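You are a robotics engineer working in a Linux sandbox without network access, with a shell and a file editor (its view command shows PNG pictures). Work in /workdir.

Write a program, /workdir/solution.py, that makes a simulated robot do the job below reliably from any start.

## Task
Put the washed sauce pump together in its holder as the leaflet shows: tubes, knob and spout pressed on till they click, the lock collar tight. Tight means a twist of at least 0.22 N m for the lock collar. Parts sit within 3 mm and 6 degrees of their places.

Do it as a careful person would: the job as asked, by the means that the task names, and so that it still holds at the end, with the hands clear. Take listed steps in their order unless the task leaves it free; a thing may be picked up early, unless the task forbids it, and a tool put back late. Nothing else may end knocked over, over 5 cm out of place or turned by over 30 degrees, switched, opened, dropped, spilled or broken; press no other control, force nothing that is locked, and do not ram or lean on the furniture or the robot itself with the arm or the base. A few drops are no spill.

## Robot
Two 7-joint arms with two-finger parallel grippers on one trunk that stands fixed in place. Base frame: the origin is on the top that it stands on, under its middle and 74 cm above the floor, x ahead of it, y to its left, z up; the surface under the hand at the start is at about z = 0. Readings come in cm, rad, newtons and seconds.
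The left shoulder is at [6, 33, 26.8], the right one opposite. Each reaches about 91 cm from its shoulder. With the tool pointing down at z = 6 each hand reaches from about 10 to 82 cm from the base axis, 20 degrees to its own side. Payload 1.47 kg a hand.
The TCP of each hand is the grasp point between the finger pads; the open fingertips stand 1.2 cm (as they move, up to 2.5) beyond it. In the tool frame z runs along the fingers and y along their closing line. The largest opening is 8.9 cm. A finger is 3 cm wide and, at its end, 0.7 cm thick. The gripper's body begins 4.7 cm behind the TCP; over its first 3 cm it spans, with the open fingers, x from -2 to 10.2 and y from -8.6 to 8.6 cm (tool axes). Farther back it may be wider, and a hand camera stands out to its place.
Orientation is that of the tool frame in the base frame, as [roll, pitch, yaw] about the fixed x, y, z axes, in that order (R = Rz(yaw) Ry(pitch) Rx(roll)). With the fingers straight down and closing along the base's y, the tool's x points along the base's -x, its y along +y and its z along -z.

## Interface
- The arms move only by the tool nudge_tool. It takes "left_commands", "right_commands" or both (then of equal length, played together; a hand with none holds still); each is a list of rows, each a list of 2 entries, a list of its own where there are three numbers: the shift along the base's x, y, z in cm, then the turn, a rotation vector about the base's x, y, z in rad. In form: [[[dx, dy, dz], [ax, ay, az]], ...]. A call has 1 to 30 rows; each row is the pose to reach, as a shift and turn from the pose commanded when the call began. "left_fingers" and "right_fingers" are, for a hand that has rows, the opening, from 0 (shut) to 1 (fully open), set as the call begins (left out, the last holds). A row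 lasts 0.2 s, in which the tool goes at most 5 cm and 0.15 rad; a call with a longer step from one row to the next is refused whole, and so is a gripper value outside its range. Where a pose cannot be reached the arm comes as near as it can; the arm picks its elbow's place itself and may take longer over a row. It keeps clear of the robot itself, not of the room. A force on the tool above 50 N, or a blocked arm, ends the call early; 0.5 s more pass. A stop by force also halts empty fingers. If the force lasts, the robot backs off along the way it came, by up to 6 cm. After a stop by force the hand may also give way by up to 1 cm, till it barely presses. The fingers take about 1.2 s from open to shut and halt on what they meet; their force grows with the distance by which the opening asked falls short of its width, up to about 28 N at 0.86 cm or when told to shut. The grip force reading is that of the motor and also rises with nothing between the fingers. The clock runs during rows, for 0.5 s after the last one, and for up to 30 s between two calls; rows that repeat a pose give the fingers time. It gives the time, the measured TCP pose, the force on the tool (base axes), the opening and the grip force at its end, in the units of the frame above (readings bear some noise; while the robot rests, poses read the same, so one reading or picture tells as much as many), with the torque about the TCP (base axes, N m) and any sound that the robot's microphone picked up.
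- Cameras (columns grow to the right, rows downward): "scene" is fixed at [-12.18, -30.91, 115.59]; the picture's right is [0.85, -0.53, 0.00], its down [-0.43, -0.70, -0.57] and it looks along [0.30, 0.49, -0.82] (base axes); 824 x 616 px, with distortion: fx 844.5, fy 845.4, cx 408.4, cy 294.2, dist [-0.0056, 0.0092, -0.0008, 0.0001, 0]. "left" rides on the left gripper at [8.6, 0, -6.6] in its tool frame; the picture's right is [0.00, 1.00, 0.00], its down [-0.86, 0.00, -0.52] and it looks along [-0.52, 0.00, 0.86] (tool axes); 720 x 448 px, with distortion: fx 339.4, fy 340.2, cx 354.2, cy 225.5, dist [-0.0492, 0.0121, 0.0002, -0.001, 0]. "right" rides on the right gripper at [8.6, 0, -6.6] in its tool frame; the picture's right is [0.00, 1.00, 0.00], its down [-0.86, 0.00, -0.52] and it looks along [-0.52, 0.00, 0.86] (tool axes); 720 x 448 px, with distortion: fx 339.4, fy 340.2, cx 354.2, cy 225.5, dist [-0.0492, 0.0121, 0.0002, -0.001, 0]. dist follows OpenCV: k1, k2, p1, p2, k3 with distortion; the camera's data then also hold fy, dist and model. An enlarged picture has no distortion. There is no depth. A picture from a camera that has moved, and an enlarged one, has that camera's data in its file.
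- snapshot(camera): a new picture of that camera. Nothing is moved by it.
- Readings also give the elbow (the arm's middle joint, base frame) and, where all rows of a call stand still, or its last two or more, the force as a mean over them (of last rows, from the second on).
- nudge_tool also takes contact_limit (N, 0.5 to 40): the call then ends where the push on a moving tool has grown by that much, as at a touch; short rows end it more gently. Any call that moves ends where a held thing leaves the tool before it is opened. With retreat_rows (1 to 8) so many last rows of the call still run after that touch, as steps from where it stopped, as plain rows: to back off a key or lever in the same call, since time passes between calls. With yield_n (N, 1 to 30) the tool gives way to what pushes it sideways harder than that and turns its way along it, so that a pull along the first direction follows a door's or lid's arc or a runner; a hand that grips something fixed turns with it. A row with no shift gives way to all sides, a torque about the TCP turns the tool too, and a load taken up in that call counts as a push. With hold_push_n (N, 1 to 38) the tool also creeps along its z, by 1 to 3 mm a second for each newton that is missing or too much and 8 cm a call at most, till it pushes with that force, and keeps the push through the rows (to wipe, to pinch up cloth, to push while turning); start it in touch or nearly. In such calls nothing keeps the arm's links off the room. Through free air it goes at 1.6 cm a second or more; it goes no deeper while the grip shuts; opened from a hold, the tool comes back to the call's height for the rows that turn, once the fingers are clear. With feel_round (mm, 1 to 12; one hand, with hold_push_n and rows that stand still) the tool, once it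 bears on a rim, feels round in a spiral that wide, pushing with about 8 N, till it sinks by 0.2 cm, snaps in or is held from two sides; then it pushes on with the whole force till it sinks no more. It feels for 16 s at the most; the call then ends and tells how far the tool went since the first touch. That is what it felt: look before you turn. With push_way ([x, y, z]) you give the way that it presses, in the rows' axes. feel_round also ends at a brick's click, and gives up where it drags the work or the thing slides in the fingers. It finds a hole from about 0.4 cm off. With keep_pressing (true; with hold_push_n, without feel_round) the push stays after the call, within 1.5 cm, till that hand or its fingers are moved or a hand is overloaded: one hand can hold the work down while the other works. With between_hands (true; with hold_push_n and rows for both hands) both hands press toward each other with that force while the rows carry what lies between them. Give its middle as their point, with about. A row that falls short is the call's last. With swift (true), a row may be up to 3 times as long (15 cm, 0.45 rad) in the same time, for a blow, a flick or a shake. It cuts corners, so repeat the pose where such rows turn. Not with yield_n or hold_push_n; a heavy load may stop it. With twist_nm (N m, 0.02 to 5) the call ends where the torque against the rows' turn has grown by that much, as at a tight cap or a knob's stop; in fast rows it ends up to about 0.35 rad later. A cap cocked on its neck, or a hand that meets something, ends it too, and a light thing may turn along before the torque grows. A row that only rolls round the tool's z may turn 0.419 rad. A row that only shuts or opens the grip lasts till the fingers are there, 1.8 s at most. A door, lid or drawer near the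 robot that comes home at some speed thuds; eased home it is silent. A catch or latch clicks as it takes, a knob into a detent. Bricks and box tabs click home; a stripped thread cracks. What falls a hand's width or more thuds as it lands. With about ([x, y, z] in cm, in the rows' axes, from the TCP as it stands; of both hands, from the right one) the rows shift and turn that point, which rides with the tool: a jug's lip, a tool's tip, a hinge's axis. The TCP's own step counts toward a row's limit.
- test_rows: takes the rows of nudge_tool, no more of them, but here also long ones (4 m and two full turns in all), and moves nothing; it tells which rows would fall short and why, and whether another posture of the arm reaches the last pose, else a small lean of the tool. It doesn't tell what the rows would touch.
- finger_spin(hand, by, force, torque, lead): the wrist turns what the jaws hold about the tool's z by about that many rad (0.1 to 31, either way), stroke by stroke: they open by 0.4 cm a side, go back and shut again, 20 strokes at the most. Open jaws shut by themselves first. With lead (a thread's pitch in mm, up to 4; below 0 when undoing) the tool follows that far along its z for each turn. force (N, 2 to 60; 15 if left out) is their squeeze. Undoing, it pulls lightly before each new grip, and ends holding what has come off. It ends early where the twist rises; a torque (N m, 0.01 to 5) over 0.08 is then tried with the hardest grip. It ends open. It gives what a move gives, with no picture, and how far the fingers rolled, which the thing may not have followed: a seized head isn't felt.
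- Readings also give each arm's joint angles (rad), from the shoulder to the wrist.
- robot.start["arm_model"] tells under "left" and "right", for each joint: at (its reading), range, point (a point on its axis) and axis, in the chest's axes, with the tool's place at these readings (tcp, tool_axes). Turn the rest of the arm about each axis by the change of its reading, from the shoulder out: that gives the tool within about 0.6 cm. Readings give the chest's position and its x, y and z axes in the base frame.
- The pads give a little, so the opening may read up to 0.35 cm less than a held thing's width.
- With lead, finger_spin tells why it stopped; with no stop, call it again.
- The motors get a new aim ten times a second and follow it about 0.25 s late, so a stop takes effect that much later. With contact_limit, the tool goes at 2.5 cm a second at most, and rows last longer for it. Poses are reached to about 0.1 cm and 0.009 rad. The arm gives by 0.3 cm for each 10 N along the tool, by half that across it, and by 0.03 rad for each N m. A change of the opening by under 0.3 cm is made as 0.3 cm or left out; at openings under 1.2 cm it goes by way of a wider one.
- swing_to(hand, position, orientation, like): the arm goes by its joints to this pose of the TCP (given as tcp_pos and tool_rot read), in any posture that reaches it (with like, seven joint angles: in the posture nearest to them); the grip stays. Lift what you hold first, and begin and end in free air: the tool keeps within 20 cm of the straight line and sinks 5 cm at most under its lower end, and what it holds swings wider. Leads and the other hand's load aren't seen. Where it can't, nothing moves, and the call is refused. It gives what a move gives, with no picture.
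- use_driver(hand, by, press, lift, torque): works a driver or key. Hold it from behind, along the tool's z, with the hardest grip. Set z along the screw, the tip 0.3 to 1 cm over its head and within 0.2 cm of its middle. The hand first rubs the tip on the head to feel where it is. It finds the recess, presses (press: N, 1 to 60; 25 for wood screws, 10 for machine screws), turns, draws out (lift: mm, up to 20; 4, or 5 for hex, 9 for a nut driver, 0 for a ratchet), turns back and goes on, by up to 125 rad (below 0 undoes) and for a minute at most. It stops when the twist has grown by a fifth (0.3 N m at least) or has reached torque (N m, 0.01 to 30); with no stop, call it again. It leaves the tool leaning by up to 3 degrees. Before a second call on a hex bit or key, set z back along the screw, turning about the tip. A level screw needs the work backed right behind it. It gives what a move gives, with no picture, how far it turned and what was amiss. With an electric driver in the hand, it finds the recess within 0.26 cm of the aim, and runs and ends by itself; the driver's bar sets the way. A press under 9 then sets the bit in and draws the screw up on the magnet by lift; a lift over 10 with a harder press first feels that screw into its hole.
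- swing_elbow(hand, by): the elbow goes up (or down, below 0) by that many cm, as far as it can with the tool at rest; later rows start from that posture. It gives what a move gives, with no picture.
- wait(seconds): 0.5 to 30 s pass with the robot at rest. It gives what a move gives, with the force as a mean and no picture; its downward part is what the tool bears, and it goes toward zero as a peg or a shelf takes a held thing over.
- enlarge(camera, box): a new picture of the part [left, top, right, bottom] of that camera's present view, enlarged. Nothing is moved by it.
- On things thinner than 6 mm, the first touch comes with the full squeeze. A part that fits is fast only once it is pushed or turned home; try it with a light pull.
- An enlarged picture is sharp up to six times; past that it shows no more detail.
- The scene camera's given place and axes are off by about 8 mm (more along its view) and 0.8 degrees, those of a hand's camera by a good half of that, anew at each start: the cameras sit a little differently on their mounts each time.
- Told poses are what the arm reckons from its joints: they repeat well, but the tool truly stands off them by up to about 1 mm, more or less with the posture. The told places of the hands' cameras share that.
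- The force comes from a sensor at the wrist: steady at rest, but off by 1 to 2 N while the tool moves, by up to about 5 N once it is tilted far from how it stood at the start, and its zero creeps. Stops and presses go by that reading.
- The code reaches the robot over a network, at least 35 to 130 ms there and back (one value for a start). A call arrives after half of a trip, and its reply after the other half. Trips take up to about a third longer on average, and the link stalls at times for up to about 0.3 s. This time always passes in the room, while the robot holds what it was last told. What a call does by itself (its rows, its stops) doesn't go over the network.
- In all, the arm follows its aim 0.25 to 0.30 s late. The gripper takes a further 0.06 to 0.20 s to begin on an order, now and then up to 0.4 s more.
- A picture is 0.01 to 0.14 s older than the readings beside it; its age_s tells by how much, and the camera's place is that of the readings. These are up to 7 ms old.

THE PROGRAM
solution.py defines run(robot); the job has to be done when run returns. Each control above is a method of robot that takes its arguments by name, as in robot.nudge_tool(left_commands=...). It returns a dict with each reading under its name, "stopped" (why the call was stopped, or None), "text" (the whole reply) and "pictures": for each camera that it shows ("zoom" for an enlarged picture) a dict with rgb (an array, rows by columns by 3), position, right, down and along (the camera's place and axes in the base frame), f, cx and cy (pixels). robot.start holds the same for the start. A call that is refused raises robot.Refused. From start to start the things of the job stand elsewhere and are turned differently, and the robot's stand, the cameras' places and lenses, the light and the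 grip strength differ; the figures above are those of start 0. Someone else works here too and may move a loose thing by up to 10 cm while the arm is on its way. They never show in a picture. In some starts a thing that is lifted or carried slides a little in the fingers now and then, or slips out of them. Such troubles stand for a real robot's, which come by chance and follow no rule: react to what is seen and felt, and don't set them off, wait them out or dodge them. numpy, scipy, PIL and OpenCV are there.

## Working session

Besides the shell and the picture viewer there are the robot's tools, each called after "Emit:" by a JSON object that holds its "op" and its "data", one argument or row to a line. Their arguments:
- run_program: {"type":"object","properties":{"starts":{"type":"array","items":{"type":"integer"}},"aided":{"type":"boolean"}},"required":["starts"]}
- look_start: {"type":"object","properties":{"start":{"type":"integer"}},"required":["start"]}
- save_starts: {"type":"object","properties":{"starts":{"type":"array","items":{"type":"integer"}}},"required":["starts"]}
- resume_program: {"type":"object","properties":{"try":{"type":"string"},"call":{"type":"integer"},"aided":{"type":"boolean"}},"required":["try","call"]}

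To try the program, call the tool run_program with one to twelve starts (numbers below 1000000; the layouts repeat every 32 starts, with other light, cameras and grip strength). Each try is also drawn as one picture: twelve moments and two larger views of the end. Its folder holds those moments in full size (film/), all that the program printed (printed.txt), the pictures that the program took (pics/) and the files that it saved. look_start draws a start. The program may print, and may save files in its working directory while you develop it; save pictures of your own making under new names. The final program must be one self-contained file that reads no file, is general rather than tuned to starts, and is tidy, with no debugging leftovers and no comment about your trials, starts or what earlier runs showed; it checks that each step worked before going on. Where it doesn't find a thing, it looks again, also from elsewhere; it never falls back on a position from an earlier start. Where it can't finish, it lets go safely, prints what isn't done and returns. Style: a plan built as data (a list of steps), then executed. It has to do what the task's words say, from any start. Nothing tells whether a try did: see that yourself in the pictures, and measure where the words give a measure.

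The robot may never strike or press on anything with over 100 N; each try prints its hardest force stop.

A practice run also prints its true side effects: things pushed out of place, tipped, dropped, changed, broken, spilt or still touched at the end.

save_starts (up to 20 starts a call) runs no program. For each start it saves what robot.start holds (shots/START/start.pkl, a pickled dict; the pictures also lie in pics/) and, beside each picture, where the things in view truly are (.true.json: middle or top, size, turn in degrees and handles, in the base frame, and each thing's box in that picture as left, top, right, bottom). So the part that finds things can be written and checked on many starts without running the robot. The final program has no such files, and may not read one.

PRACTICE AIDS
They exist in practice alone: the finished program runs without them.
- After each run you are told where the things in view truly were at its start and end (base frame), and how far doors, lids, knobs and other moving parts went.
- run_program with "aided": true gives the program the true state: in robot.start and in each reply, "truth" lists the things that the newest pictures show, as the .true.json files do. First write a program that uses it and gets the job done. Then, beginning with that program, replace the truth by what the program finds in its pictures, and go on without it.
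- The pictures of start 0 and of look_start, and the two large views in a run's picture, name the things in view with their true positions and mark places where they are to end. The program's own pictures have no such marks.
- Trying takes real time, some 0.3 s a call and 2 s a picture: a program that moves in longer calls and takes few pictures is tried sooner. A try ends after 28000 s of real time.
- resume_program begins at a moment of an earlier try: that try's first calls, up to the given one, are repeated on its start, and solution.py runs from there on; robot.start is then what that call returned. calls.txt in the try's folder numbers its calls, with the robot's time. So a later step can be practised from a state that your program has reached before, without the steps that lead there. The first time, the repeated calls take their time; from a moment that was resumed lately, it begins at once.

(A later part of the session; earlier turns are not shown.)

```bash
cd /workdir && wc -l src/*.py && cat src/a_geometry.py src/b_shapes.py
```

```text
   131 src/a_geometry.py
   265 src/b_shapes.py
   420 src/c_arm.py
   379 src/d_vision.py
   241 src/e_scene.py
   505 src/f_handling.py
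   413 src/g_building.py
    31 src/h_plan.py
  2385 total
"""Puts the sauce pump together in its holder.

The job is the list PLAN at the end of the file.  Things are found by fitting their known
shapes to the hand cameras' pictures, grasps and ways are checked against a height map of
what was found, and every step is checked before the next one begins.
Lengths are in cm, angles in rad, forces in N; poses are 4 x 4 matrices in the base frame.
"""
import functools
import itertools
from collections import Counter
from dataclasses import dataclass

import cv2
import numpy as np
from scipy.spatial import ConvexHull
from scipy.spatial.transform import Rotation

cv2.setNumThreads(1)
UP = np.array([0.0, 0.0, 1.0])
RANDOM = np.random.default_rng(0)
ROUND = np.radians(np.arange(0, 360, 15))


class Trouble(Exception):
    """A try at something did not work."""


# ---------------------------------------------------------------- poses

def unit(v):
    v = np.asarray(v)
    return v / (np.sqrt(np.einsum("...k,...k", v, v))[..., None] + 1e-9)


def rotation(vector):
    return Rotation.from_rotvec(np.reshape(vector, (-1, 3))).as_matrix().reshape(np.shape(vector) + (3,))


def turn_between(A, B):
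    """The rotation vector that takes the orientation of A to that of B."""
    return Rotation.from_matrix(B[..., :3, :3] @ np.swapaxes(A[..., :3, :3], -1, -2)).as_rotvec()


def pose(position=(0, 0, 0), axes=np.eye(3)):
    position, axes = np.asarray(position, float), np.asarray(axes, float)
    T = np.zeros(np.broadcast_shapes(position.shape[:-1], axes.shape[:-2]) + (4, 4))
    T[..., :3, :3], T[..., :3, 3], T[..., 3, 3] = axes, position, 1
    return T


def inverse(T):
    return np.linalg.inv(T)


def apply(T, points):
    """Points (m, 3) under one pose or under a stack of poses."""
    return points @ np.swapaxes(T[..., :3, :3], -1, -2) + T[..., None, :3, 3]


def local(T, points):
    """Points in the frame of a pose."""
    return (points - T[:3, 3]) @ T[:3, :3]


def shifted(T, shift):
    return pose(T[..., :3, 3] + shift, T[..., :3, :3])


def turned(T, vector, about):
    """The pose turned by a rotation vector about a point."""
    R = rotation(vector)
    return pose(about + (R @ (T[..., :3, 3] - about)[..., None])[..., 0], R @ T[..., :3, :3])


def spin(angle):
    return rotation(np.multiply.outer(angle, UP))


def downward(yaw):
    """Tool axes with the fingers straight down and the camera toward the azimuth yaw."""
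    return spin(yaw) @ np.diag([1.0, -1.0, -1.0])


def wrap(angle):
    return (angle + np.pi) % (2 * np.pi) - np.pi


def azimuth(v):
    return np.arctan2(v[..., 1], v[..., 0])


def lean(T):
    """The angle between a pose's z axis and the vertical."""
    return np.arccos(np.clip(T[..., 2, 2], -1, 1))


def tipping(a, b):
    """The shortest rotation vector from the direction a to the direction b."""
    return unit(np.cross(a, b) + [1e-7, 0, 0]) * np.arccos(np.clip(np.sum(a * b, -1, keepdims=True), -1, 1))


def steps(a, b, spacing):
    return np.linspace(a, b, 1 + max(1, int(np.ceil(np.linalg.norm(np.subtract(b, a)) / spacing))))


def middles(a, b, spacing):
    marks = steps(a, b, spacing)
    return (marks[1:] + marks[:-1]) / 2


def circle(radius, spacing):
    """Unit vectors round z, as many as put points of that radius `spacing` apart."""
    angle = middles(0, 2 * np.pi, min(spacing / max(radius, 1e-3), 0.4))
    return np.c_[np.cos(angle), np.sin(angle), 0 * angle]


def largest(v):
    return np.maximum(np.maximum(v[..., 0], v[..., 1]), v[..., 2])


def corners_of(points):
    return points[ConvexHull(points).vertices]


def scatter(points, count):
    """So many of the points, spread evenly."""
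    chosen, apart = [], np.linalg.norm(points - points.mean(0), axis=1)
    for k in range(count):
        chosen.append(points[apart.argmax()])
        apart = np.minimum(apart if k else np.inf, np.linalg.norm(points - chosen[-1], axis=1))
    return np.array(chosen)


# ---------------------------------------------------------------- shapes

EDGE_SPACING = 0.3
MARCH = middles(0, 1, 0.05)[:, None]      # where a ray is sampled on its way through a solid's box


class Lathe:
    """A body of revolution round z, given as rows of (z, outer radius, bore radius)."""

    def __init__(self, rows, colour=None, frame=pose()):
        self.z, self.outer, self.bore = np.array(rows, float).T
        self.z = self.z + 1e-6 * np.arange(len(rows))
        self.colour, self.frame = colour, frame
        reach = self.outer.max()
        self.low, self.high = np.array([-reach, -reach, self.z[0]]), np.array([reach, reach, self.z[-1]])
        loop = np.r_[np.c_[self.outer, self.z], np.c_[self.bore, self.z][::-1]]
        self.loop = loop[np.linalg.norm(loop - np.roll(loop, 1, 0), axis=1) > 1e-3]

    def depth(self, p):
        """Positive inside the body."""
        r, z = np.hypot(p[..., 0], p[..., 1]), p[..., 2]
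        bore = np.interp(z, self.z, self.bore)
        return np.minimum.reduce([np.interp(z, self.z, self.outer) - r, np.where(bore > 0, r - bore, 1),
                                  z - self.z[0], self.z[-1] - z])

    def skin(self, spacing):
        """Points of the surface and their normals."""
        found = []
        for a, b in zip(self.loop, np.roll(self.loop, -1, 0)):
            dr, dz = unit(b - a)
            for r, z in steps(a, b, spacing) if a[0] + b[0] > 0 else ():
                out = circle(r, spacing)
                found.append(np.stack([r * out + z * UP, dz * out - dr * UP], 1))
        return np.concatenate(found)

    def creases(self):
        """Points of the sharp edges: place, tangent and the normals of the two faces."""
        found = []
        for a, (r, z), b in zip(np.roll(self.loop, 1, 0), self.loop, np.roll(self.loop, -1, 0)):
            before, after = unit([r, z] - a), unit(b - [r, z])
            if r > 0 and before @ after < 0.85 and before[0] * after[1] > before[1] * after[0]:
                out = circle(r, EDGE_SPACING)
                found.append(np.stack([r * out + z * UP, np.cross(UP, out), before[1] * out - before[0] * UP,
                                       after[1] * out - after[0] * UP], 1))
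        return found

    def limbs(self):
        """Points of the axis where the wall is a cylinder: place, axis and signed radius."""
        return [(*z * UP, *UP, side * r) for r, r1, z0, z1 in zip(self.outer, self.outer[1:], self.z, self.z[1:])
                if r == r1 and z1 - z0 > 0.5 for z in middles(z0, z1, EDGE_SPACING) for side in (-1, 1)]


class Ball(Lathe):
    def __init__(self, radius, colour):
        angle = np.linspace(0, np.pi, 13)
        super().__init__(np.c_[radius * (1 - np.cos(angle)), radius * np.sin(angle).round(6), 0 * angle], colour)
        self.radius = radius

    def limbs(self):
        return [(*self.radius * UP, *way, self.radius) for way in circle(self.radius, EDGE_SPACING / 2)]


class Block:
    """A box between two corners, with round holes (x, radius) along z."""

    def __init__(self, low, high, colour=None, frame=pose(), holes=()):
        self.low, self.high = np.minimum(low, high).astype(float), np.maximum(low, high).astype(float)
        self.colour, self.frame, self.holes = colour, frame, holes

    def depth(self, p):
        walls = [np.hypot(p[..., 0] - x, p[..., 1]) - r for x, r in self.holes]
        return np.minimum.reduce([-largest(np.maximum(self.low - p, p - self.high))] + walls)

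    def skin(self, spacing):
        found = []
        for k, (side, corner) in itertools.product(range(3), ((-1, self.low), (1, self.high))):
            marks = [[corner[k]] if j == k else steps(self.low[j], self.high[j], spacing) for j in range(3)]
            p = np.stack(np.meshgrid(*marks), -1).reshape(-1, 3)
            found.append(np.stack([p, 0 * p + side * np.eye(3)[k]], 1)[self.depth(p) > -1e-6])
        return np.concatenate(found)

    def creases(self):
        found, axes, ends = [], np.eye(3), {-1: self.low, 1: self.high}
        for (i, j, k), a, b in itertools.product(((0, 1, 2), (1, 2, 0), (2, 0, 1)), ends, ends):
            along = middles(self.low[k], self.high[k], max(1.5 * EDGE_SPACING, (self.high - self.low)[k] / 40))
            p = ends[a][i] * axes[i] + ends[b][j] * axes[j] + np.outer(along, axes[k])
            found.append(np.stack(np.broadcast_arrays(p, axes[k], a * axes[i], b * axes[j]), 1))
        for (x, r), side in itertools.product(self.holes, ends):
            out = circle(r, EDGE_SPACING)
            p = r * out + [x, 0, ends[side][2]]
            found.append(np.stack(np.broadcast_arrays(p, np.cross(UP, out), -out, side * UP), 1))
        return found

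    def limbs(self):
        return []


class Shape:
    """A rigid thing made of solids."""

    def __init__(self, *solids):
        self.solids, self.skins = solids, {}
        creases, limbs = [np.zeros((0, 4, 3))], [np.zeros((0, 7))]
        for solid in solids:
            R, p = solid.frame[:3, :3], solid.frame[:3, 3]
            creases += [crease @ R.T + np.outer([1, 0, 0, 0], p) for crease in solid.creases()]
            limb = np.reshape(solid.limbs(), (-1, 7))
            limbs.append(np.c_[limb[:, :3] @ R.T + p, limb[:, 3:6] @ R.T, limb[:, 6]])
        self.creases, self.limbs = (RANDOM.permutation(np.concatenate(found)).astype(np.float32)
                                    for found in (creases, limbs))
        self.edge_count = len(self.creases) + len(self.limbs)
        self.paints = [(s.colour, RANDOM.choice(apply(s.frame, s.skin(0.3)[:, 0]), 18).astype(np.float32))
                       for s in solids if s.colour]
        self.middle = (self.skin(1.0).min(0) + self.skin(1.0).max(0)) / 2
        self.reach = np.linalg.norm(self.skin(1.0) - self.middle, axis=1).max()

    def skin(self, spacing):
        """Points of the surface."""
        if spacing not in self.skins:
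            self.skins[spacing] = np.concatenate([apply(s.frame, s.skin(spacing)[:, 0]) for s in self.solids])
        return self.skins[spacing]

    def depth(self, p):
        return np.max([s.depth(local(s.frame, p)) for s in self.solids], 0)

    def outline(self, eye, count=np.inf):
        """So many edge points as seen from eyes (n, 3): places, tangents and whether they face the eye."""
        share = min(1, count / self.edge_count)
        crease, limb = (points[:round(share * len(points))] for points in (self.creases, self.limbs))
        faces = [eye @ crease[:, k].T - np.sum(crease[:, 0] * crease[:, k], 1) for k in (2, 3)]
        sight = eye[:, None] - limb[:, :3]
        across = np.cross(limb[:, 3:6], sight)
        apart = np.sqrt(np.einsum("ijk,ijk->ij", across, across))[..., None] + 1e-6
        across, sight = across / apart, unit(sight)
        rim = limb[:, :3] + limb[:, 6:] * across * (1 + np.minimum(0.5 * (limb[:, 6:] / apart) ** 2, 0.03))
        places = np.concatenate([np.broadcast_to(crease[:, 0], (len(eye), len(crease), 3)), rim], 1)
        tangents = np.concatenate([np.broadcast_to(crease[:, 1], (len(eye), len(crease), 3)),
                                   np.cross(sight, across)], 1)
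        return places, tangents, np.c_[np.maximum(*faces) > 0, np.ones(rim.shape[:2], bool)]

    def trace(self, eye, rays, limit=np.inf):
        """How many of their lengths rays from the eye go until they meet this shape."""
        met = np.full(len(rays), np.inf)
        for solid in self.solids:
            start, ways = local(solid.frame, eye), rays @ solid.frame[:3, :3] + 1e-9
            a, b = (solid.low - start) / ways, (solid.high - start) / ways
            enter, leave = largest(np.minimum(a, b)).clip(0), -largest(-np.maximum(a, b)).clip(-limit)
            hit = np.flatnonzero(leave > enter)
            if len(hit):
                along = enter[hit] + MARCH * (leave - enter)[hit]
                inside = solid.depth(start + along[..., None] * ways[hit]) > 0.025
                met[hit] = np.minimum(met[hit], np.where(inside, along, np.inf).min(0))
        return met


def post(x, y, rows, colour=None):
    return Lathe(rows, colour, pose((x, y, 0)))


def rod(start, end, radius, colour=None):
    way = np.subtract(end, start)
    return Lathe([(0, radius, 0), (np.linalg.norm(way), radius, 0)], colour,
                 pose(start, rotation(tipping(UP, unit(way)))))


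# A part's frame lies in the middle of its lower end, with z up as it is built in.  The
# station's frame lies on the table under the foot's middle, with y toward the rack.
BIG, SMALL = (0.0, 2.0), (0.0, -3.0)
RACK = 0.8         # the height of the rack's top
LEAFLET_FACE = pose(axes=rotation([0, np.radians(20), 0]))
SHAPES = {
    "ball": Shape(Ball(0.65, "red")),
    "barrel": Shape(Lathe([(0, 1.8, 1.5), (7.7, 1.8, 1.5), (7.7, 2.2, 1.5), (7.9, 2.2, 1.5), (7.9, 1.8, 1.5),
                           (9.9, 1.8, 1.5)], "steel")),
    "tube": Shape(Lathe([(0, 1.4, 1.15), (2.0, 1.4, 1.15), (2.5, 0.8, 0.6), (7.6, 0.8, 0.6), (7.6, 1.2, 0.6),
                         (7.9, 1.2, 0.6), (7.9, 0.8, 0.6), (12, 0.8, 0.6)], "steel")),
    "spring": Shape(Lathe([(0, 1.2, 1.03), (4.5, 1.2, 1.03)], "coil")),
    "plunger": Shape(Lathe([(0, 1.0, 0), (0.2, 1.45, 0), (1.2, 1.45, 0)], "yellow"),
                     Lathe([(1.2, 0.5, 0), (9.85, 0.5, 0), (10, 0.36, 0)], "steel")),
    "cover": Shape(Block((-6, -2.8, 0), (6, 2.8, 0.8), "black", holes=((-2, 1.88), (3, 0.88)))),
    "collar": Shape(Lathe([(0, 2.3, 1.85), (1.3, 2.3, 1.85), (1.3, 2.3, 0.6), (1.7, 2.3, 0.6)], "steel")),
    "ring": Shape(Lathe([(0, 1.3, 0.64), (1.2, 1.3, 0.64)], "green")),
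    "knob": Shape(Lathe([(0, 1.1, 0.5), (1.6, 1.1, 0.5), (1.6, 1.9, 0), (2.5, 1.9, 0), (2.74, 1.3, 0),
                         (2.9, 0, 0)], "red")),
    "spout": Shape(Lathe([(0, 1.4, 0.85), (1.5, 1.4, 0.85), (1.5, 1.4, 0), (2.78, 1.4, 0), (3.1, 1.1, 0)], "black"),
                   rod((1.4, 0, 2.2), (5.7, 0, 2.2), 0.45, "steel"), rod((5.7, 0, 2.2), (6.7, 0, 1.05), 0.45, "steel")),
    "foot": Shape(Block((-2.47, -4.93, 0.4), (2.47, 4.93, 2.5)),
                  post(*BIG, [(2.6, 1.44, 0.83), (3.98, 1.44, 0.83), (4.1, 1.33, 0.83)]),
                  post(*SMALL, [(2.6, 1.09, 0.83), (3.98, 1.09, 0.83), (4.1, 0.97, 0.83)])),
    "station": Shape(Block((-4.05, -7.05, 0), (4.05, 7.05, 0.4), "blue"),
                     Block((-3.05, -5.55, 0.4), (3.05, 5.55, 1.8), "blue"),
                     Block((-7.5, 12.5, 0), (17.5, 27.5, 0.8), "blue"),
                     post(6.5, 16, [(0.8, 1.9, 1.55), (2.3, 1.9, 1.55)]),
                     post(6.5, 24, [(0.8, 0.65, 0), (2.3, 0.65, 0)]),
                     post(14.5, 16, [(0.8, 1.1, 0), (2.3, 1.1, 0)]), post(14.5, 24, [(0.8, 1.1, 0), (2.3, 1.1, 0)]),
                     Block((9.6, 4, 0), (16.4, 5, 1.3)), Block((9.6, -5, 0), (16.4, -4, 1.3)),
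                     Block((12.1, -4, 0), (13.9, 4, 0.25))),
    "plates": Shape(Block((-4.04, -7.05, 0), (4.04, 7.05, 0.2), "blue"),
                    Block((-7.5, 12.5, 0), (17.5, 27.5, 0.66), "blue")),
    "neighbour": Shape(Block((-9, -52, 0), (19, -40, 3.2))),
    "base": Shape(Lathe([(0, 6.3, 0), (1.2, 6.3, 0), (1.2, 4.7, 0), (14, 4.7, 0)])),
    "berth": Shape(Lathe([(0, 7.7, 0), (14, 7.7, 0)])),     # the room round an arm's base that the arms do not enter
    "leaflet": Shape(Block((0, -21, 0), (0.1, 21, 28.2), frame=LEAFLET_FACE),
                     Block((0, -21, 0), (0.1, 21, 28.2), frame=pose((19.3, 0, 0), LEAFLET_FACE[:3, :3].T))),
    "mast": Shape(Lathe([(0, 5, 0), (9, 5, 0)]), Block((-10, -2.7, 9), (8.2, 2.7, 11.5))),
}


@dataclass(eq=False)
class Thing:
    """Something on the table: its kind and its pose."""
    kind: str
    T: np.ndarray

    @property
    def shape(self):
        return SHAPES[self.kind]

    @property
    def middle(self):
        return self.T[:3, :3] @ self.shape.middle + self.T[:3, 3]

    def points(self, spacing):
        return apply(self.T, self.shape.skin(spacing))

    def trace(self, eye, rays, limit=np.inf):
        way, met = self.middle - eye, np.full(len(rays), np.inf)
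        near = way @ way - (rays @ way) ** 2 / np.einsum("ij,ij->i", rays, rays) < self.shape.reach ** 2
        if near.any():
            met[near] = self.shape.trace(local(self.T, eye), rays[near] @ self.T[:3, :3], limit)
        return met


class Relief:
    """The heights of things as seen from above."""
    CELL, LOW, SIZE = 0.1, np.array([-16.0, -64.0]), (1024, 1536)

    def __init__(self, things):
        points = np.concatenate([thing.points(0.14) for thing in things] + [np.zeros((1, 3))])
        self.maps = {0: np.zeros(self.SIZE, np.float32)}
        np.maximum.at(self.maps[0], self.cells(points, self.CELL, self.SIZE), points[:, 2].astype(np.float32))

    def cells(self, points, cell, size):
        return tuple(((points[..., k] - self.LOW[k]) / cell).astype(int).clip(0, size[k] - 1) for k in (0, 1))

    def top(self, points, radius):
        """The greatest height within about that radius of the points."""
        pool = 2 ** max(0, int(np.log2(radius / self.CELL / 2.5)))
        if radius not in self.maps:
            coarse = cv2.dilate(self.maps[0], np.ones((pool, pool)), anchor=(0, 0))[::pool, ::pool]
            width = 1 + 2 * round(radius / self.CELL / pool)
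            self.maps[radius] = cv2.dilate(coarse, cv2.getStructuringElement(cv2.MORPH_ELLIPSE, (width, width)))
        return self.maps[radius][self.cells(points, self.CELL * pool, self.maps[radius].shape)]

    def distance(self, points):
        """How far points are from the nearest thing, as seen from above."""
        free = cv2.dilate(self.maps[0], np.ones((3, 3))) == 0
        distances = cv2.distanceTransform(free.astype(np.uint8), cv2.DIST_L2, 3)
        return self.CELL * distances[self.cells(points, self.CELL, self.SIZE)]

    def gap(self, points, radius):
        """The least height of each set of points (..., m, 3) over what lies within the radius."""
        return (points[..., 2] - self.top(points, radius)).min(-1)
```

```bash
cd /workdir && cat src/c_arm.py
```

```text
# ---------------------------------------------------------------- the arms

WIDEST = 8.9
GATE = 30.0         # the height at which the hand swings by its joints
PACES = (3.5, 1.7)  # how far the hand goes in a row when it is empty, and when it carries a part that could roll away
STIFFNESS = 17.0    # N for each cm that the hand is told to go into what it presses on
GIVE = 0.015        # cm that the hand gives way for each N that pushes it sideways
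BERTH = 1.5         # the extra room that the arms leave between each other
REACH = (16, 68)    # the hand works well from so near to so far from its shoulder
OUT_OF_REACH = "out of reach"
# Where the left hand goes to be out of the way (the right one opposite), and either arm's posture from there on.
PARKING, PARKED = np.array([12.0, 66.0, 38.0]), np.array([-2.6, 0, 1.1, 1.7, 0, 1.44, -1.4])
# Balls round the links of the left arm stretched upward: link, x, y, z from the shoulder, radius.
LINK_BALLS = np.array([
    (0, 0, 0, -27, 6.3), (0, 0, 0, -21, 5), (0, 0, 0, -16, 4.8), (1, 0, 0, -10, 4.8), (1, 0, 0, -5, 4.8),
    (1, 0, 0, 0, 5), (2, 0, -8.5, 0, 5), (2, 0, -8.5, 6, 4.4), (2, 0, -5, 12, 4.6), (2, 0, 0, 16, 5),
    (3, 1, 0, 22, 5), (3, 5.2, 0, 29.3, 5), (4, 5.2, 8, 29.3, 4.8), (4, 1, 7, 35, 4.4), (4, -2.5, 0, 41, 4.4),
    (5, -2.5, 0, 47, 4.2), (5, -2.5, 4.5, 53, 3.5), (5, -2.5, 7, 58, 3), (5, -2.5, 6.5, 63.5, 3.8),
    (6, -2.5, 0, 63.5, 4.2), (6, -10.1, 0, 64, 4.2), (6, -10.1, 0, 70, 4)])
# Balls round the gripper: x, y, z in the tool frame, radius.
HAND_BALLS = np.array([(0, 0, -14, 4.2), (0, -2, -8.5, 3.4), (0, 2, -8.5, 3.4), (8.8, 0, -8.5, 2.6),
                       (6, 0, -12, 1.8), (-4.5, 0, -10, 2), (0, -5.5, -5.5, 2), (0, 5.5, -5.5, 2),
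                       (0, -2, -1, 1.7), (0, 2, -1, 1.7)])
# Balls round the pole between the arms and its head.
POLE_BALLS = np.r_[np.linspace((0, 0, 10, 3), (-12.7, 0, 51, 3), 12), np.linspace((-13, 0, 54, 4), (-17, 0, 70, 4), 5),
                   [(-12, 0, 80, 9)]]
HAND_BODY = (Block((-2.2, -5.1, -8), (2.8, 5.1, -4.7)), Block((-3.8, -5.1, -18), (3.8, 5.1, -8)),
             Block((-5.8, -1.9, -12.2), (-3.3, 1.9, -8.1)), Block((3, -1.5, -13.8), (10, 1.5, -10)),
             Block((6.9, -2.3, -10.5), (10.8, 2.3, -5.8)))


def tip(width):
    """How far the fingertips stand beyond the TCP at this opening."""
    return np.sqrt(5.5 ** 2 - (width / 2 - 0.9) ** 2) - 3.0


def finger_blocks(width):
    """The fingers' plates and ribs at an opening, and the knuckles and links behind them."""
    y, z = width / 2, tip(width)
    near = [(1.6, y + 0.7, z - 4.3, z), (0.8, y + 1.4, z - 4.3, z - 1.1)]
    far = [(1.5, y + 2.1, z - 5.8, z - 4.3), (1.4, 5.3 + 0.39 * width, -8, -3.4)]
    return [[Block((-x, side * y, back), (x, side * out, front)) for x, out, back, front in group for side in (-1, 1)]
            for group in (near, far)]


def finger_shape(width):
    """The name of the fingers' shape at an opening."""
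    name = f"fingers {width}"
    if name not in SHAPES:
        SHAPES[name] = Shape(*sum(finger_blocks(width), []))
    return name


class Hand:
    """Points of the gripper at an opening, and of what it holds, in the tool frame."""

    def __init__(self, width, load=np.zeros((0, 3))):
        near, far = finger_blocks(width)
        self.fingers = np.concatenate([block.skin(0.45)[:, 0] for block in near])
        self.body = np.concatenate([block.skin(1.4)[:, 0] for block in (*far, *HAND_BODY)])
        self.bulk = np.concatenate([self.body, load] + [block.skin(1.4)[:, 0] for block in near])

    def clears(self, relief, tools, margin):
        """For each tool pose, whether the gripper can come straight down to it with this margin."""
        fits = relief.gap(apply(tools, self.fingers), margin) > 0.14
        fits[fits] = relief.gap(apply(tools[fits], self.body), margin + 0.6) > 0.4 + margin / 2
        return fits


class Arm:
    """One arm: its kinematics, its readings and its moves."""

    def __init__(self, rig, side):
        self.rig, self.side = rig, side
        model, chest = rig.readings["arm_model"][side], np.array(rig.readings["chest position"])
        self.at, (self.lowest, self.highest) = np.array(model["at"]), np.array(model["range"]).T
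        self.pivots, self.axes = np.array(model["point"]) + chest, unit(model["axis"])
        self.crosses = np.cross(np.eye(3), self.axes[:, None])
        self.tcp = pose(model["tcp"] + chest, Rotation.from_matrix(np.transpose(model["tool_axes"])).as_matrix())
        self.shoulder = self.pivots[0]
        self.sign = np.sign(self.shoulder[1])
        link = LINK_BALLS[:, 0].astype(int)
        stretched = inverse(self.frames(np.zeros((1, 7)))[0, link])
        centres = apply(stretched, (self.shoulder + LINK_BALLS[:, 1:4] * [1, self.sign, 1])[:, None])[:, 0]
        self.centres = np.r_[centres, apply(self.tcp, HAND_BALLS[:, :3])]
        self.link, self.radii = np.r_[link, [8] * len(HAND_BALLS)], np.r_[LINK_BALLS[:, 4], HAND_BALLS[:, 3]]
        self.pairs = np.nonzero(self.link[:, None] + 3 <= self.link)
        self.mount, self.mount_error = inverse(self.tool) @ camera_pose(rig.first_pictures[side]), np.eye(4)
        self.calibrated = self.parked = False
        self.aim = self.tool        # the pose last commanded
        self.load = None            # the thing held, with its pose in the tool frame
        self.load_width = 0.0
        self.tare()

    # -- readings

    def read(self, name):
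        return np.array(self.rig.readings[f"{self.side}_{name}"])

    @property
    def tool(self):
        return pose(self.read("tcp_pos"), Rotation.from_euler("xyz", self.read("tool_rot")).as_matrix())

    @property
    def joints(self):
        return self.read("joint angles")

    @property
    def width(self):
        return float(self.read("grip_width"))

    def tare(self):
        """Takes the present force and torque as those with nothing touched."""
        self.free_force, self.free_torque = self.read("force"), self.read("wrist_torque")

    @property
    def force(self):
        return self.read("force") - self.free_force

    @property
    def torque(self):
        return self.read("wrist_torque") - self.free_torque

    @property
    def held(self):
        """The thing in the hand, with its pose in the base frame."""
        return Thing(self.load.kind, self.tool @ self.load.T)

    @property
    def load_gone(self):
        return self.load is not None and self.width < self.load_width - 0.35

    @property
    def pace(self):
        return PACES[self.load is not None]

    @property
    def hand(self):
        return Hand(self.width, self.load.points(1.0)) if self.load else Hand(self.width)

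    def outward(self, points):
        """The level vectors from the arm's base to points."""
        return (points - self.shoulder) * [1, 1, 0]

    def distance(self, points):
        return np.linalg.norm(self.outward(points), axis=-1)

    # -- kinematics

    def frames(self, q):
        """For postures (n, 7), how the base and each link have moved from the model's posture."""
        angle = (q - self.at)[..., None, None]
        R = np.eye(3) + np.sin(angle) * self.crosses + (1 - np.cos(angle)) * (self.crosses @ self.crosses)
        moves = pose(self.pivots - (R @ self.pivots[..., None])[..., 0], R)
        frames = np.tile(np.eye(4), (len(q), 8, 1, 1))
        for j in range(7):
            frames[:, j + 1] = frames[:, j] @ moves[:, j]
        return frames

    def solve(self, goals, q, rounds):
        """Postures near q for tool poses, and by how much they miss them."""
        for _ in range(rounds):
            frames = self.frames(q)
            tool, R = frames[:, 7] @ self.tcp, frames[:, :7, :3, :3]
            axes = (R @ self.axes[..., None])[..., 0]
            pivots = (R @ self.pivots[..., None])[..., 0] + frames[:, :7, :3, 3]
            error = np.c_[(goals[..., :3, 3] - tool[:, :3, 3]) / 30, turn_between(tool, goals)]
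            J = np.concatenate([np.cross(axes, tool[:, None, :3, 3] - pivots) / 30, axes], 2)
            change = (J @ np.linalg.solve(np.swapaxes(J, 1, 2) @ J + 5e-4 * np.eye(6), error[..., None]))[..., 0]
            change /= np.maximum(1, np.abs(change).max(1, keepdims=True) / 0.6)
            q = np.clip(q + change, self.lowest + 0.06, self.highest - 0.06)
        return q, np.linalg.norm(error, axis=1)

    def balls(self, q):
        frames = self.frames(q)[:, np.minimum(self.link, 7)]
        return (frames[..., :3, :3] @ self.centres[..., None])[..., 0] + frames[..., :3, 3]

    def room(self, q, relief):
        """For postures, the least distance of the arm from itself, the rest of the robot and the things."""
        balls, (i, j) = self.balls(q), self.pairs
        own = np.linalg.norm(balls[:, i] - balls[:, j], axis=2) - self.radii[i] - self.radii[j]
        others, radii = self.rig.balls_beside(self)
        beside = np.linalg.norm(balls[:, 6:, None] - others, axis=3) - self.radii[6:, None] - radii
        links = (self.link > 1) & (self.link < 8)
        above = balls[:, links, 2] - self.radii[links] - relief.top(balls[:, links], 6.0)
        return np.minimum.reduce([own.min(1), beside.min((1, 2)), above.min(1)])

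    def polar(self, tools):
        """Tool poses as distance from the shoulder, azimuth, height, roll and a vector of tilt."""
        out, tilt = tools[:, :3, 3] - self.shoulder, tipping(-UP, tools[:, :3, 2])
        around = azimuth(out)
        roll = wrap(azimuth((rotation(-tilt) @ tools[:, :3, :1])[..., 0]) - around)
        return np.c_[np.hypot(out[:, 0], out[:, 1]), around, tools[:, 2, 3], roll,
                     (spin(-around) @ tilt[..., None])[..., 0]]

    def from_polar(self, k):
        places = self.shoulder * [1, 1, 0] + np.c_[k[:, 0] * np.cos(k[:, 1]), k[:, 0] * np.sin(k[:, 1]), k[:, 2]]
        return pose(places, spin(k[:, 1]) @ rotation(k[:, 4:]) @ downward(k[:, 3]))

    def present_polar(self):
        """The commanded pose in polar form, with the roll counted as the wrist is wound."""
        k, wound = self.polar(self.aim[None])[0], self.sign * self.joints[6]
        k[3] = wound + wrap(k[3] - wound)
        return k

    def gates(self, k):
        """For polar poses, the like ones high over the table, and the plain postures there."""
        hang = max(0, self.load.points(1.0)[:, 2].max() - 2.5) if self.load else 0
        gates = np.clip(k, [29, -3, GATE + hang, -2.7, 0, 0, 0], [42, 3, GATE + hang, 2.7, 0, 0, 0])
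        seeds = [0, -0.5, 0, 2.2, 0, 1.35, 0] + self.sign * gates[:, [1, 0, 0, 0, 0, 0, 3]] * [-1, 0, 0, 0, 0, 0, 1]
        return gates, self.solve(self.from_polar(gates), seeds, 4)[0]

    def approaches(self, goals, relief):
        """For tool poses, what it costs to reach them from their gates, and the postures in which that ends."""
        ends = self.polar(goals)
        gates, q = self.gates(ends)
        for part in (0.2, 0.4, 0.6, 0.8, 0.9):
            q = self.solve(self.from_polar(gates + part * (ends - gates)), q, 2)[0]
        q, miss = self.solve(goals, q, 5)
        room, slack = self.room(q, relief), np.minimum(q - self.lowest, self.highest - q)
        cost = 0.6 * (4 - room).clip(0) + 4 * (0.35 - slack).clip(0).sum(1) + 3 * (0.4 - q[:, 5]).clip(0)
        return np.where((miss < 5e-3) & (room > 0.8) & (q[:, 5] > 0.15) & (slack[:, 6] > 0.09), cost, np.inf), q

    def follow(self, path, relief):
        """The posture in which the arm would end a path of tool poses, or None if it cannot follow."""
        passed = [self.joints]
        for goal in path:
            q, miss = self.solve(goal[None], passed[-1][None], 4)
            if miss[0] > 0.08 or np.abs(q[0] - passed[-1]).max() > 0.7:
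                return None
            passed.append(q[0])
        room = self.room(np.array(passed), relief)
        return passed[-1] if room.min() > min(0.5, room[0] - 0.5) else None

    # -- paths

    def line(self, start, *ends):
        """Tool poses a row apart along straight lines."""
        path = []
        for end in ends:
            shift, turn = end[:3, 3] - start[:3, 3], turn_between(start, end)
            parts = steps(0, 1, 1 / max(np.linalg.norm(shift) / self.pace, np.linalg.norm(turn) / 0.13, 1))[1:, None]
            path.extend(pose(start[:3, 3] + parts * shift, rotation(parts * turn) @ start[:3, :3]))
            start = end
        return path

    def crossing(self, end, relief, floor):
        """A path to a polar pose: up, round the shoulder over everything and no lower than floor, and down."""
        start = self.present_polar()
        change = end - start
        rows = max(np.linalg.norm([change[0], change[1] * max(start[0], end[0]), change[2]]) / self.pace,
                   (np.hypot(change[1] + change[3], np.linalg.norm(change[4:]))
                    + abs(change[1]) * max(np.linalg.norm(start[4:]), np.linalg.norm(end[4:]))) / 0.13, 1)
        arc = self.from_polar(start + steps(0, 1, 1 / rows)[:, None] * change)
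        goal, points = arc[-1].copy(), apply(arc, self.hand.bulk)
        needed = arc[:, 2, 3] + np.maximum(2 - relief.gap(points, 2.6), floor - points[..., 2].min(1))
        rising, falling = np.maximum.accumulate(needed), np.maximum.accumulate(needed[::-1])[::-1]
        apart = np.abs(np.arange(len(arc))[:, None] - np.arange(len(arc))).clip(1) - 1
        arc[:, 2, 3] = np.maximum(arc[:, 2, 3], (np.minimum(rising, falling) - 0.57 * self.pace * apart).max(1))
        return self.line(self.aim, *arc, goal)

    # -- moves

    def rows(self, path):
        path = np.array(path)
        return np.stack([path[:, :3, 3] - self.aim[:3, 3], turn_between(self.aim, path)], 1).tolist()

    def can_run(self, path):
        path = path[::-1][::1 + (len(path) - 1) // 30][::-1]
        try:
            reply = self.rig.robot.test_rows(**{f"{self.side}_commands": self.rows(path)})
        except self.rig.robot.Refused:
            return False
        return "every row is in reach" in reply["text"]

    def run(self, path, width=None, **options):
        """Plays tool poses as rows; gives the reason if they were stopped."""
        if width is not None:
            options[f"{self.side}_fingers"] = float(np.clip(width / WIDEST, 0, 1))
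        for first in range(0, len(path), 30):
            part = path[first:first + 30]
            reply = self.rig.call("nudge_tool", **{f"{self.side}_commands": self.rows(part)}, **options)
            stopped = reply["stopped"] or (any(OUT_OF_REACH in name for name in reply) and OUT_OF_REACH)
            self.aim = self.tool if stopped else part[-1]
            self.check_load()
            if stopped:
                return stopped
        return None

    def move(self, *ends, **options):
        return self.run(self.line(self.aim, *ends), **options)

    def travel(self, path):
        """Plays a path through free air."""
        stopped = self.run(path)
        if stopped:
            raise Trouble(f"the {self.side} arm was stopped: {stopped}")

    def check_load(self):
        if self.load_gone:
            raise Trouble(f"the {self.load.kind} left the fingers")

    def fingers(self, width):
        self.run([self.aim], width)

    def settle(self, goal):
        """Takes out most of what the tool stands aside of a pose."""
        error = (goal - self.tool)[:3, 3]
        if np.linalg.norm(error[:2]) > 0.08:
            self.move(shifted(self.aim, 0.55 * error))

    def sink(self, goal, stride, limit):
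        """Goes to a pose in short rows, up to a touch; gives the reason if it was stopped."""
        return self.run(list(pose(steps(self.aim[:3, 3], goal[:3, 3], stride)[1:], goal[:3, :3])), contact_limit=limit)

    def push(self, limit, depth, stride):
        """Presses straight down bit by bit, giving way to sideways forces, up to a force or a depth or a snap."""
        hold = self.tool[:3, 3]
        for _ in range(int((limit / STIFFNESS + depth) / stride) + 4):
            if self.force[2] > limit or self.tool[2, 3] < hold[2] - depth:
                break
            hold += GIVE * self.force * [1, 1, 0]
            aside = (0.6 * (hold - self.tool[:3, 3]) + GIVE * self.force) * [1, 1, 0]
            if self.run([shifted(self.aim, aside - stride * UP)] * 3) or "snap" in self.rig.heard[-1]:
                break

    def relax(self):
        """Takes the push off without moving what is held."""
        self.move(shifted(self.aim, (self.tool - self.aim)[:3, 3] + 0.03 * UP))

    def rise(self, height):
        """Goes straight up, or up and away from an arm's base that is too near for that."""
        if height > 0.1 and self.move(shifted(self.aim, height * UP)) == OUT_OF_REACH:
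            for arm in self.rig.arms:
                if arm.distance(self.aim[:3, 3]) < REACH[0]:
                    away = 1.5 * unit(arm.outward(self.aim[:3, 3]))
                    self.move(shifted(self.aim, away + UP), shifted(self.aim, away + height * UP))

    def cross(self, end, relief, onward=(), floor=0.0, like=None):
        """Goes to a polar pose if the arm can go on from there, and would end in a posture like the given one."""
        path = self.crossing(end, relief, floor)
        q = self.follow([*path, *onward], relief)
        if q is None or (like is not None and np.abs(q - like).max() > (1.5 if self.load else 0.75)):
            return False
        if not self.can_run([*path, *onward]):
            return False
        self.travel(path)
        return True

    def go(self, goal, relief, then=(), floor=0.0, opening=None):
        """Takes the tool to a pose from which it can go on through the poses `then`; False if it cannot."""
        costs, postures = self.approaches(np.array([goal, *then]), relief)
        if costs.max() == np.inf:
            return False
        if opening is not None and abs(opening - self.width) > 0.2:
            self.rise(floor + 2.5 - self.aim[2, 3])
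            self.fingers(opening)
        end, onward = self.polar(goal[None])[0], self.line(goal, *then)
        return (self.cross(end, relief, onward, floor, postures[-1])
                or (self.swing(end, relief) and self.cross(end, relief, onward, floor)))

    def swing(self, end, relief):
        """Rises and goes by the joints to the gate of a polar pose; False if that is not safe or not possible."""
        (here, _), (_, q) = self.gates(np.array([self.present_polar(), end]))
        if not self.cross(here, relief):
            self.rise(here[2] - self.aim[2, 3])
        tools = self.frames(np.linspace(self.joints, q, 25))[:, 7] @ self.tcp
        if relief.gap(apply(tools, self.hand.bulk), 2.6).min() < 1.5:
            return False
        return self.swing_to(q)

    def swing_to(self, q):
        """Goes by the joints to a posture; False if that is not possible."""
        goal = self.frames(q[None])[0, 7] @ self.tcp
        try:
            reply = self.rig.call("swing_to", hand=self.side, position=goal[:3, 3].tolist(), like=q.tolist(),
                                  orientation=Rotation.from_matrix(goal[:3, :3]).as_euler("xyz").tolist())
        except Trouble:
            return False
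        self.aim = self.tool if reply["stopped"] else goal
        self.check_load()
        return not reply["stopped"]

    def park(self):
        """Takes the hand out to its own side, high enough for wherever a leaflet stands; False if it cannot."""
        leaflets = Relief([Thing("leaflet", pose((50, y, 0))) for y in (-50, -10, 30, 70)])
        if not self.parked and self.go(pose(PARKING * [1, self.sign, 1], downward(0.0)), leaflets, floor=28):
            self.swing_to(PARKED)
            self.parked = True
        return self.parked


class Rig:
    """The robot with its latest readings.  One arm works while the other is parked."""

    def __init__(self, robot):
        self.robot, self.readings = robot, dict(robot.start)
        self.first_pictures, self.heard = robot.start["pictures"], []
        self.left, self.right = self.arms = Arm(self, "left"), Arm(self, "right")
        self.working = self.left

    def other(self, arm):
        return self.right if arm is self.left else self.left

    def call(self, name, **arguments):
        try:
            reply = getattr(self.robot, name)(**arguments)
        except self.robot.Refused as refusal:
            raise Trouble(f"{name} was refused: {refusal}") from None
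        self.readings.update(reply)
        self.heard.append(str(reply.get("heard") or ""))
        return reply

    def balls_beside(self, arm):
        """Centres and radii of balls round the other arm and the pole."""
        other = self.other(arm)
        centres = other.balls(other.joints[None])[0]
        return np.r_[centres, POLE_BALLS[:, :3]], np.r_[other.radii + BERTH, POLE_BALLS[:, 3]]
```

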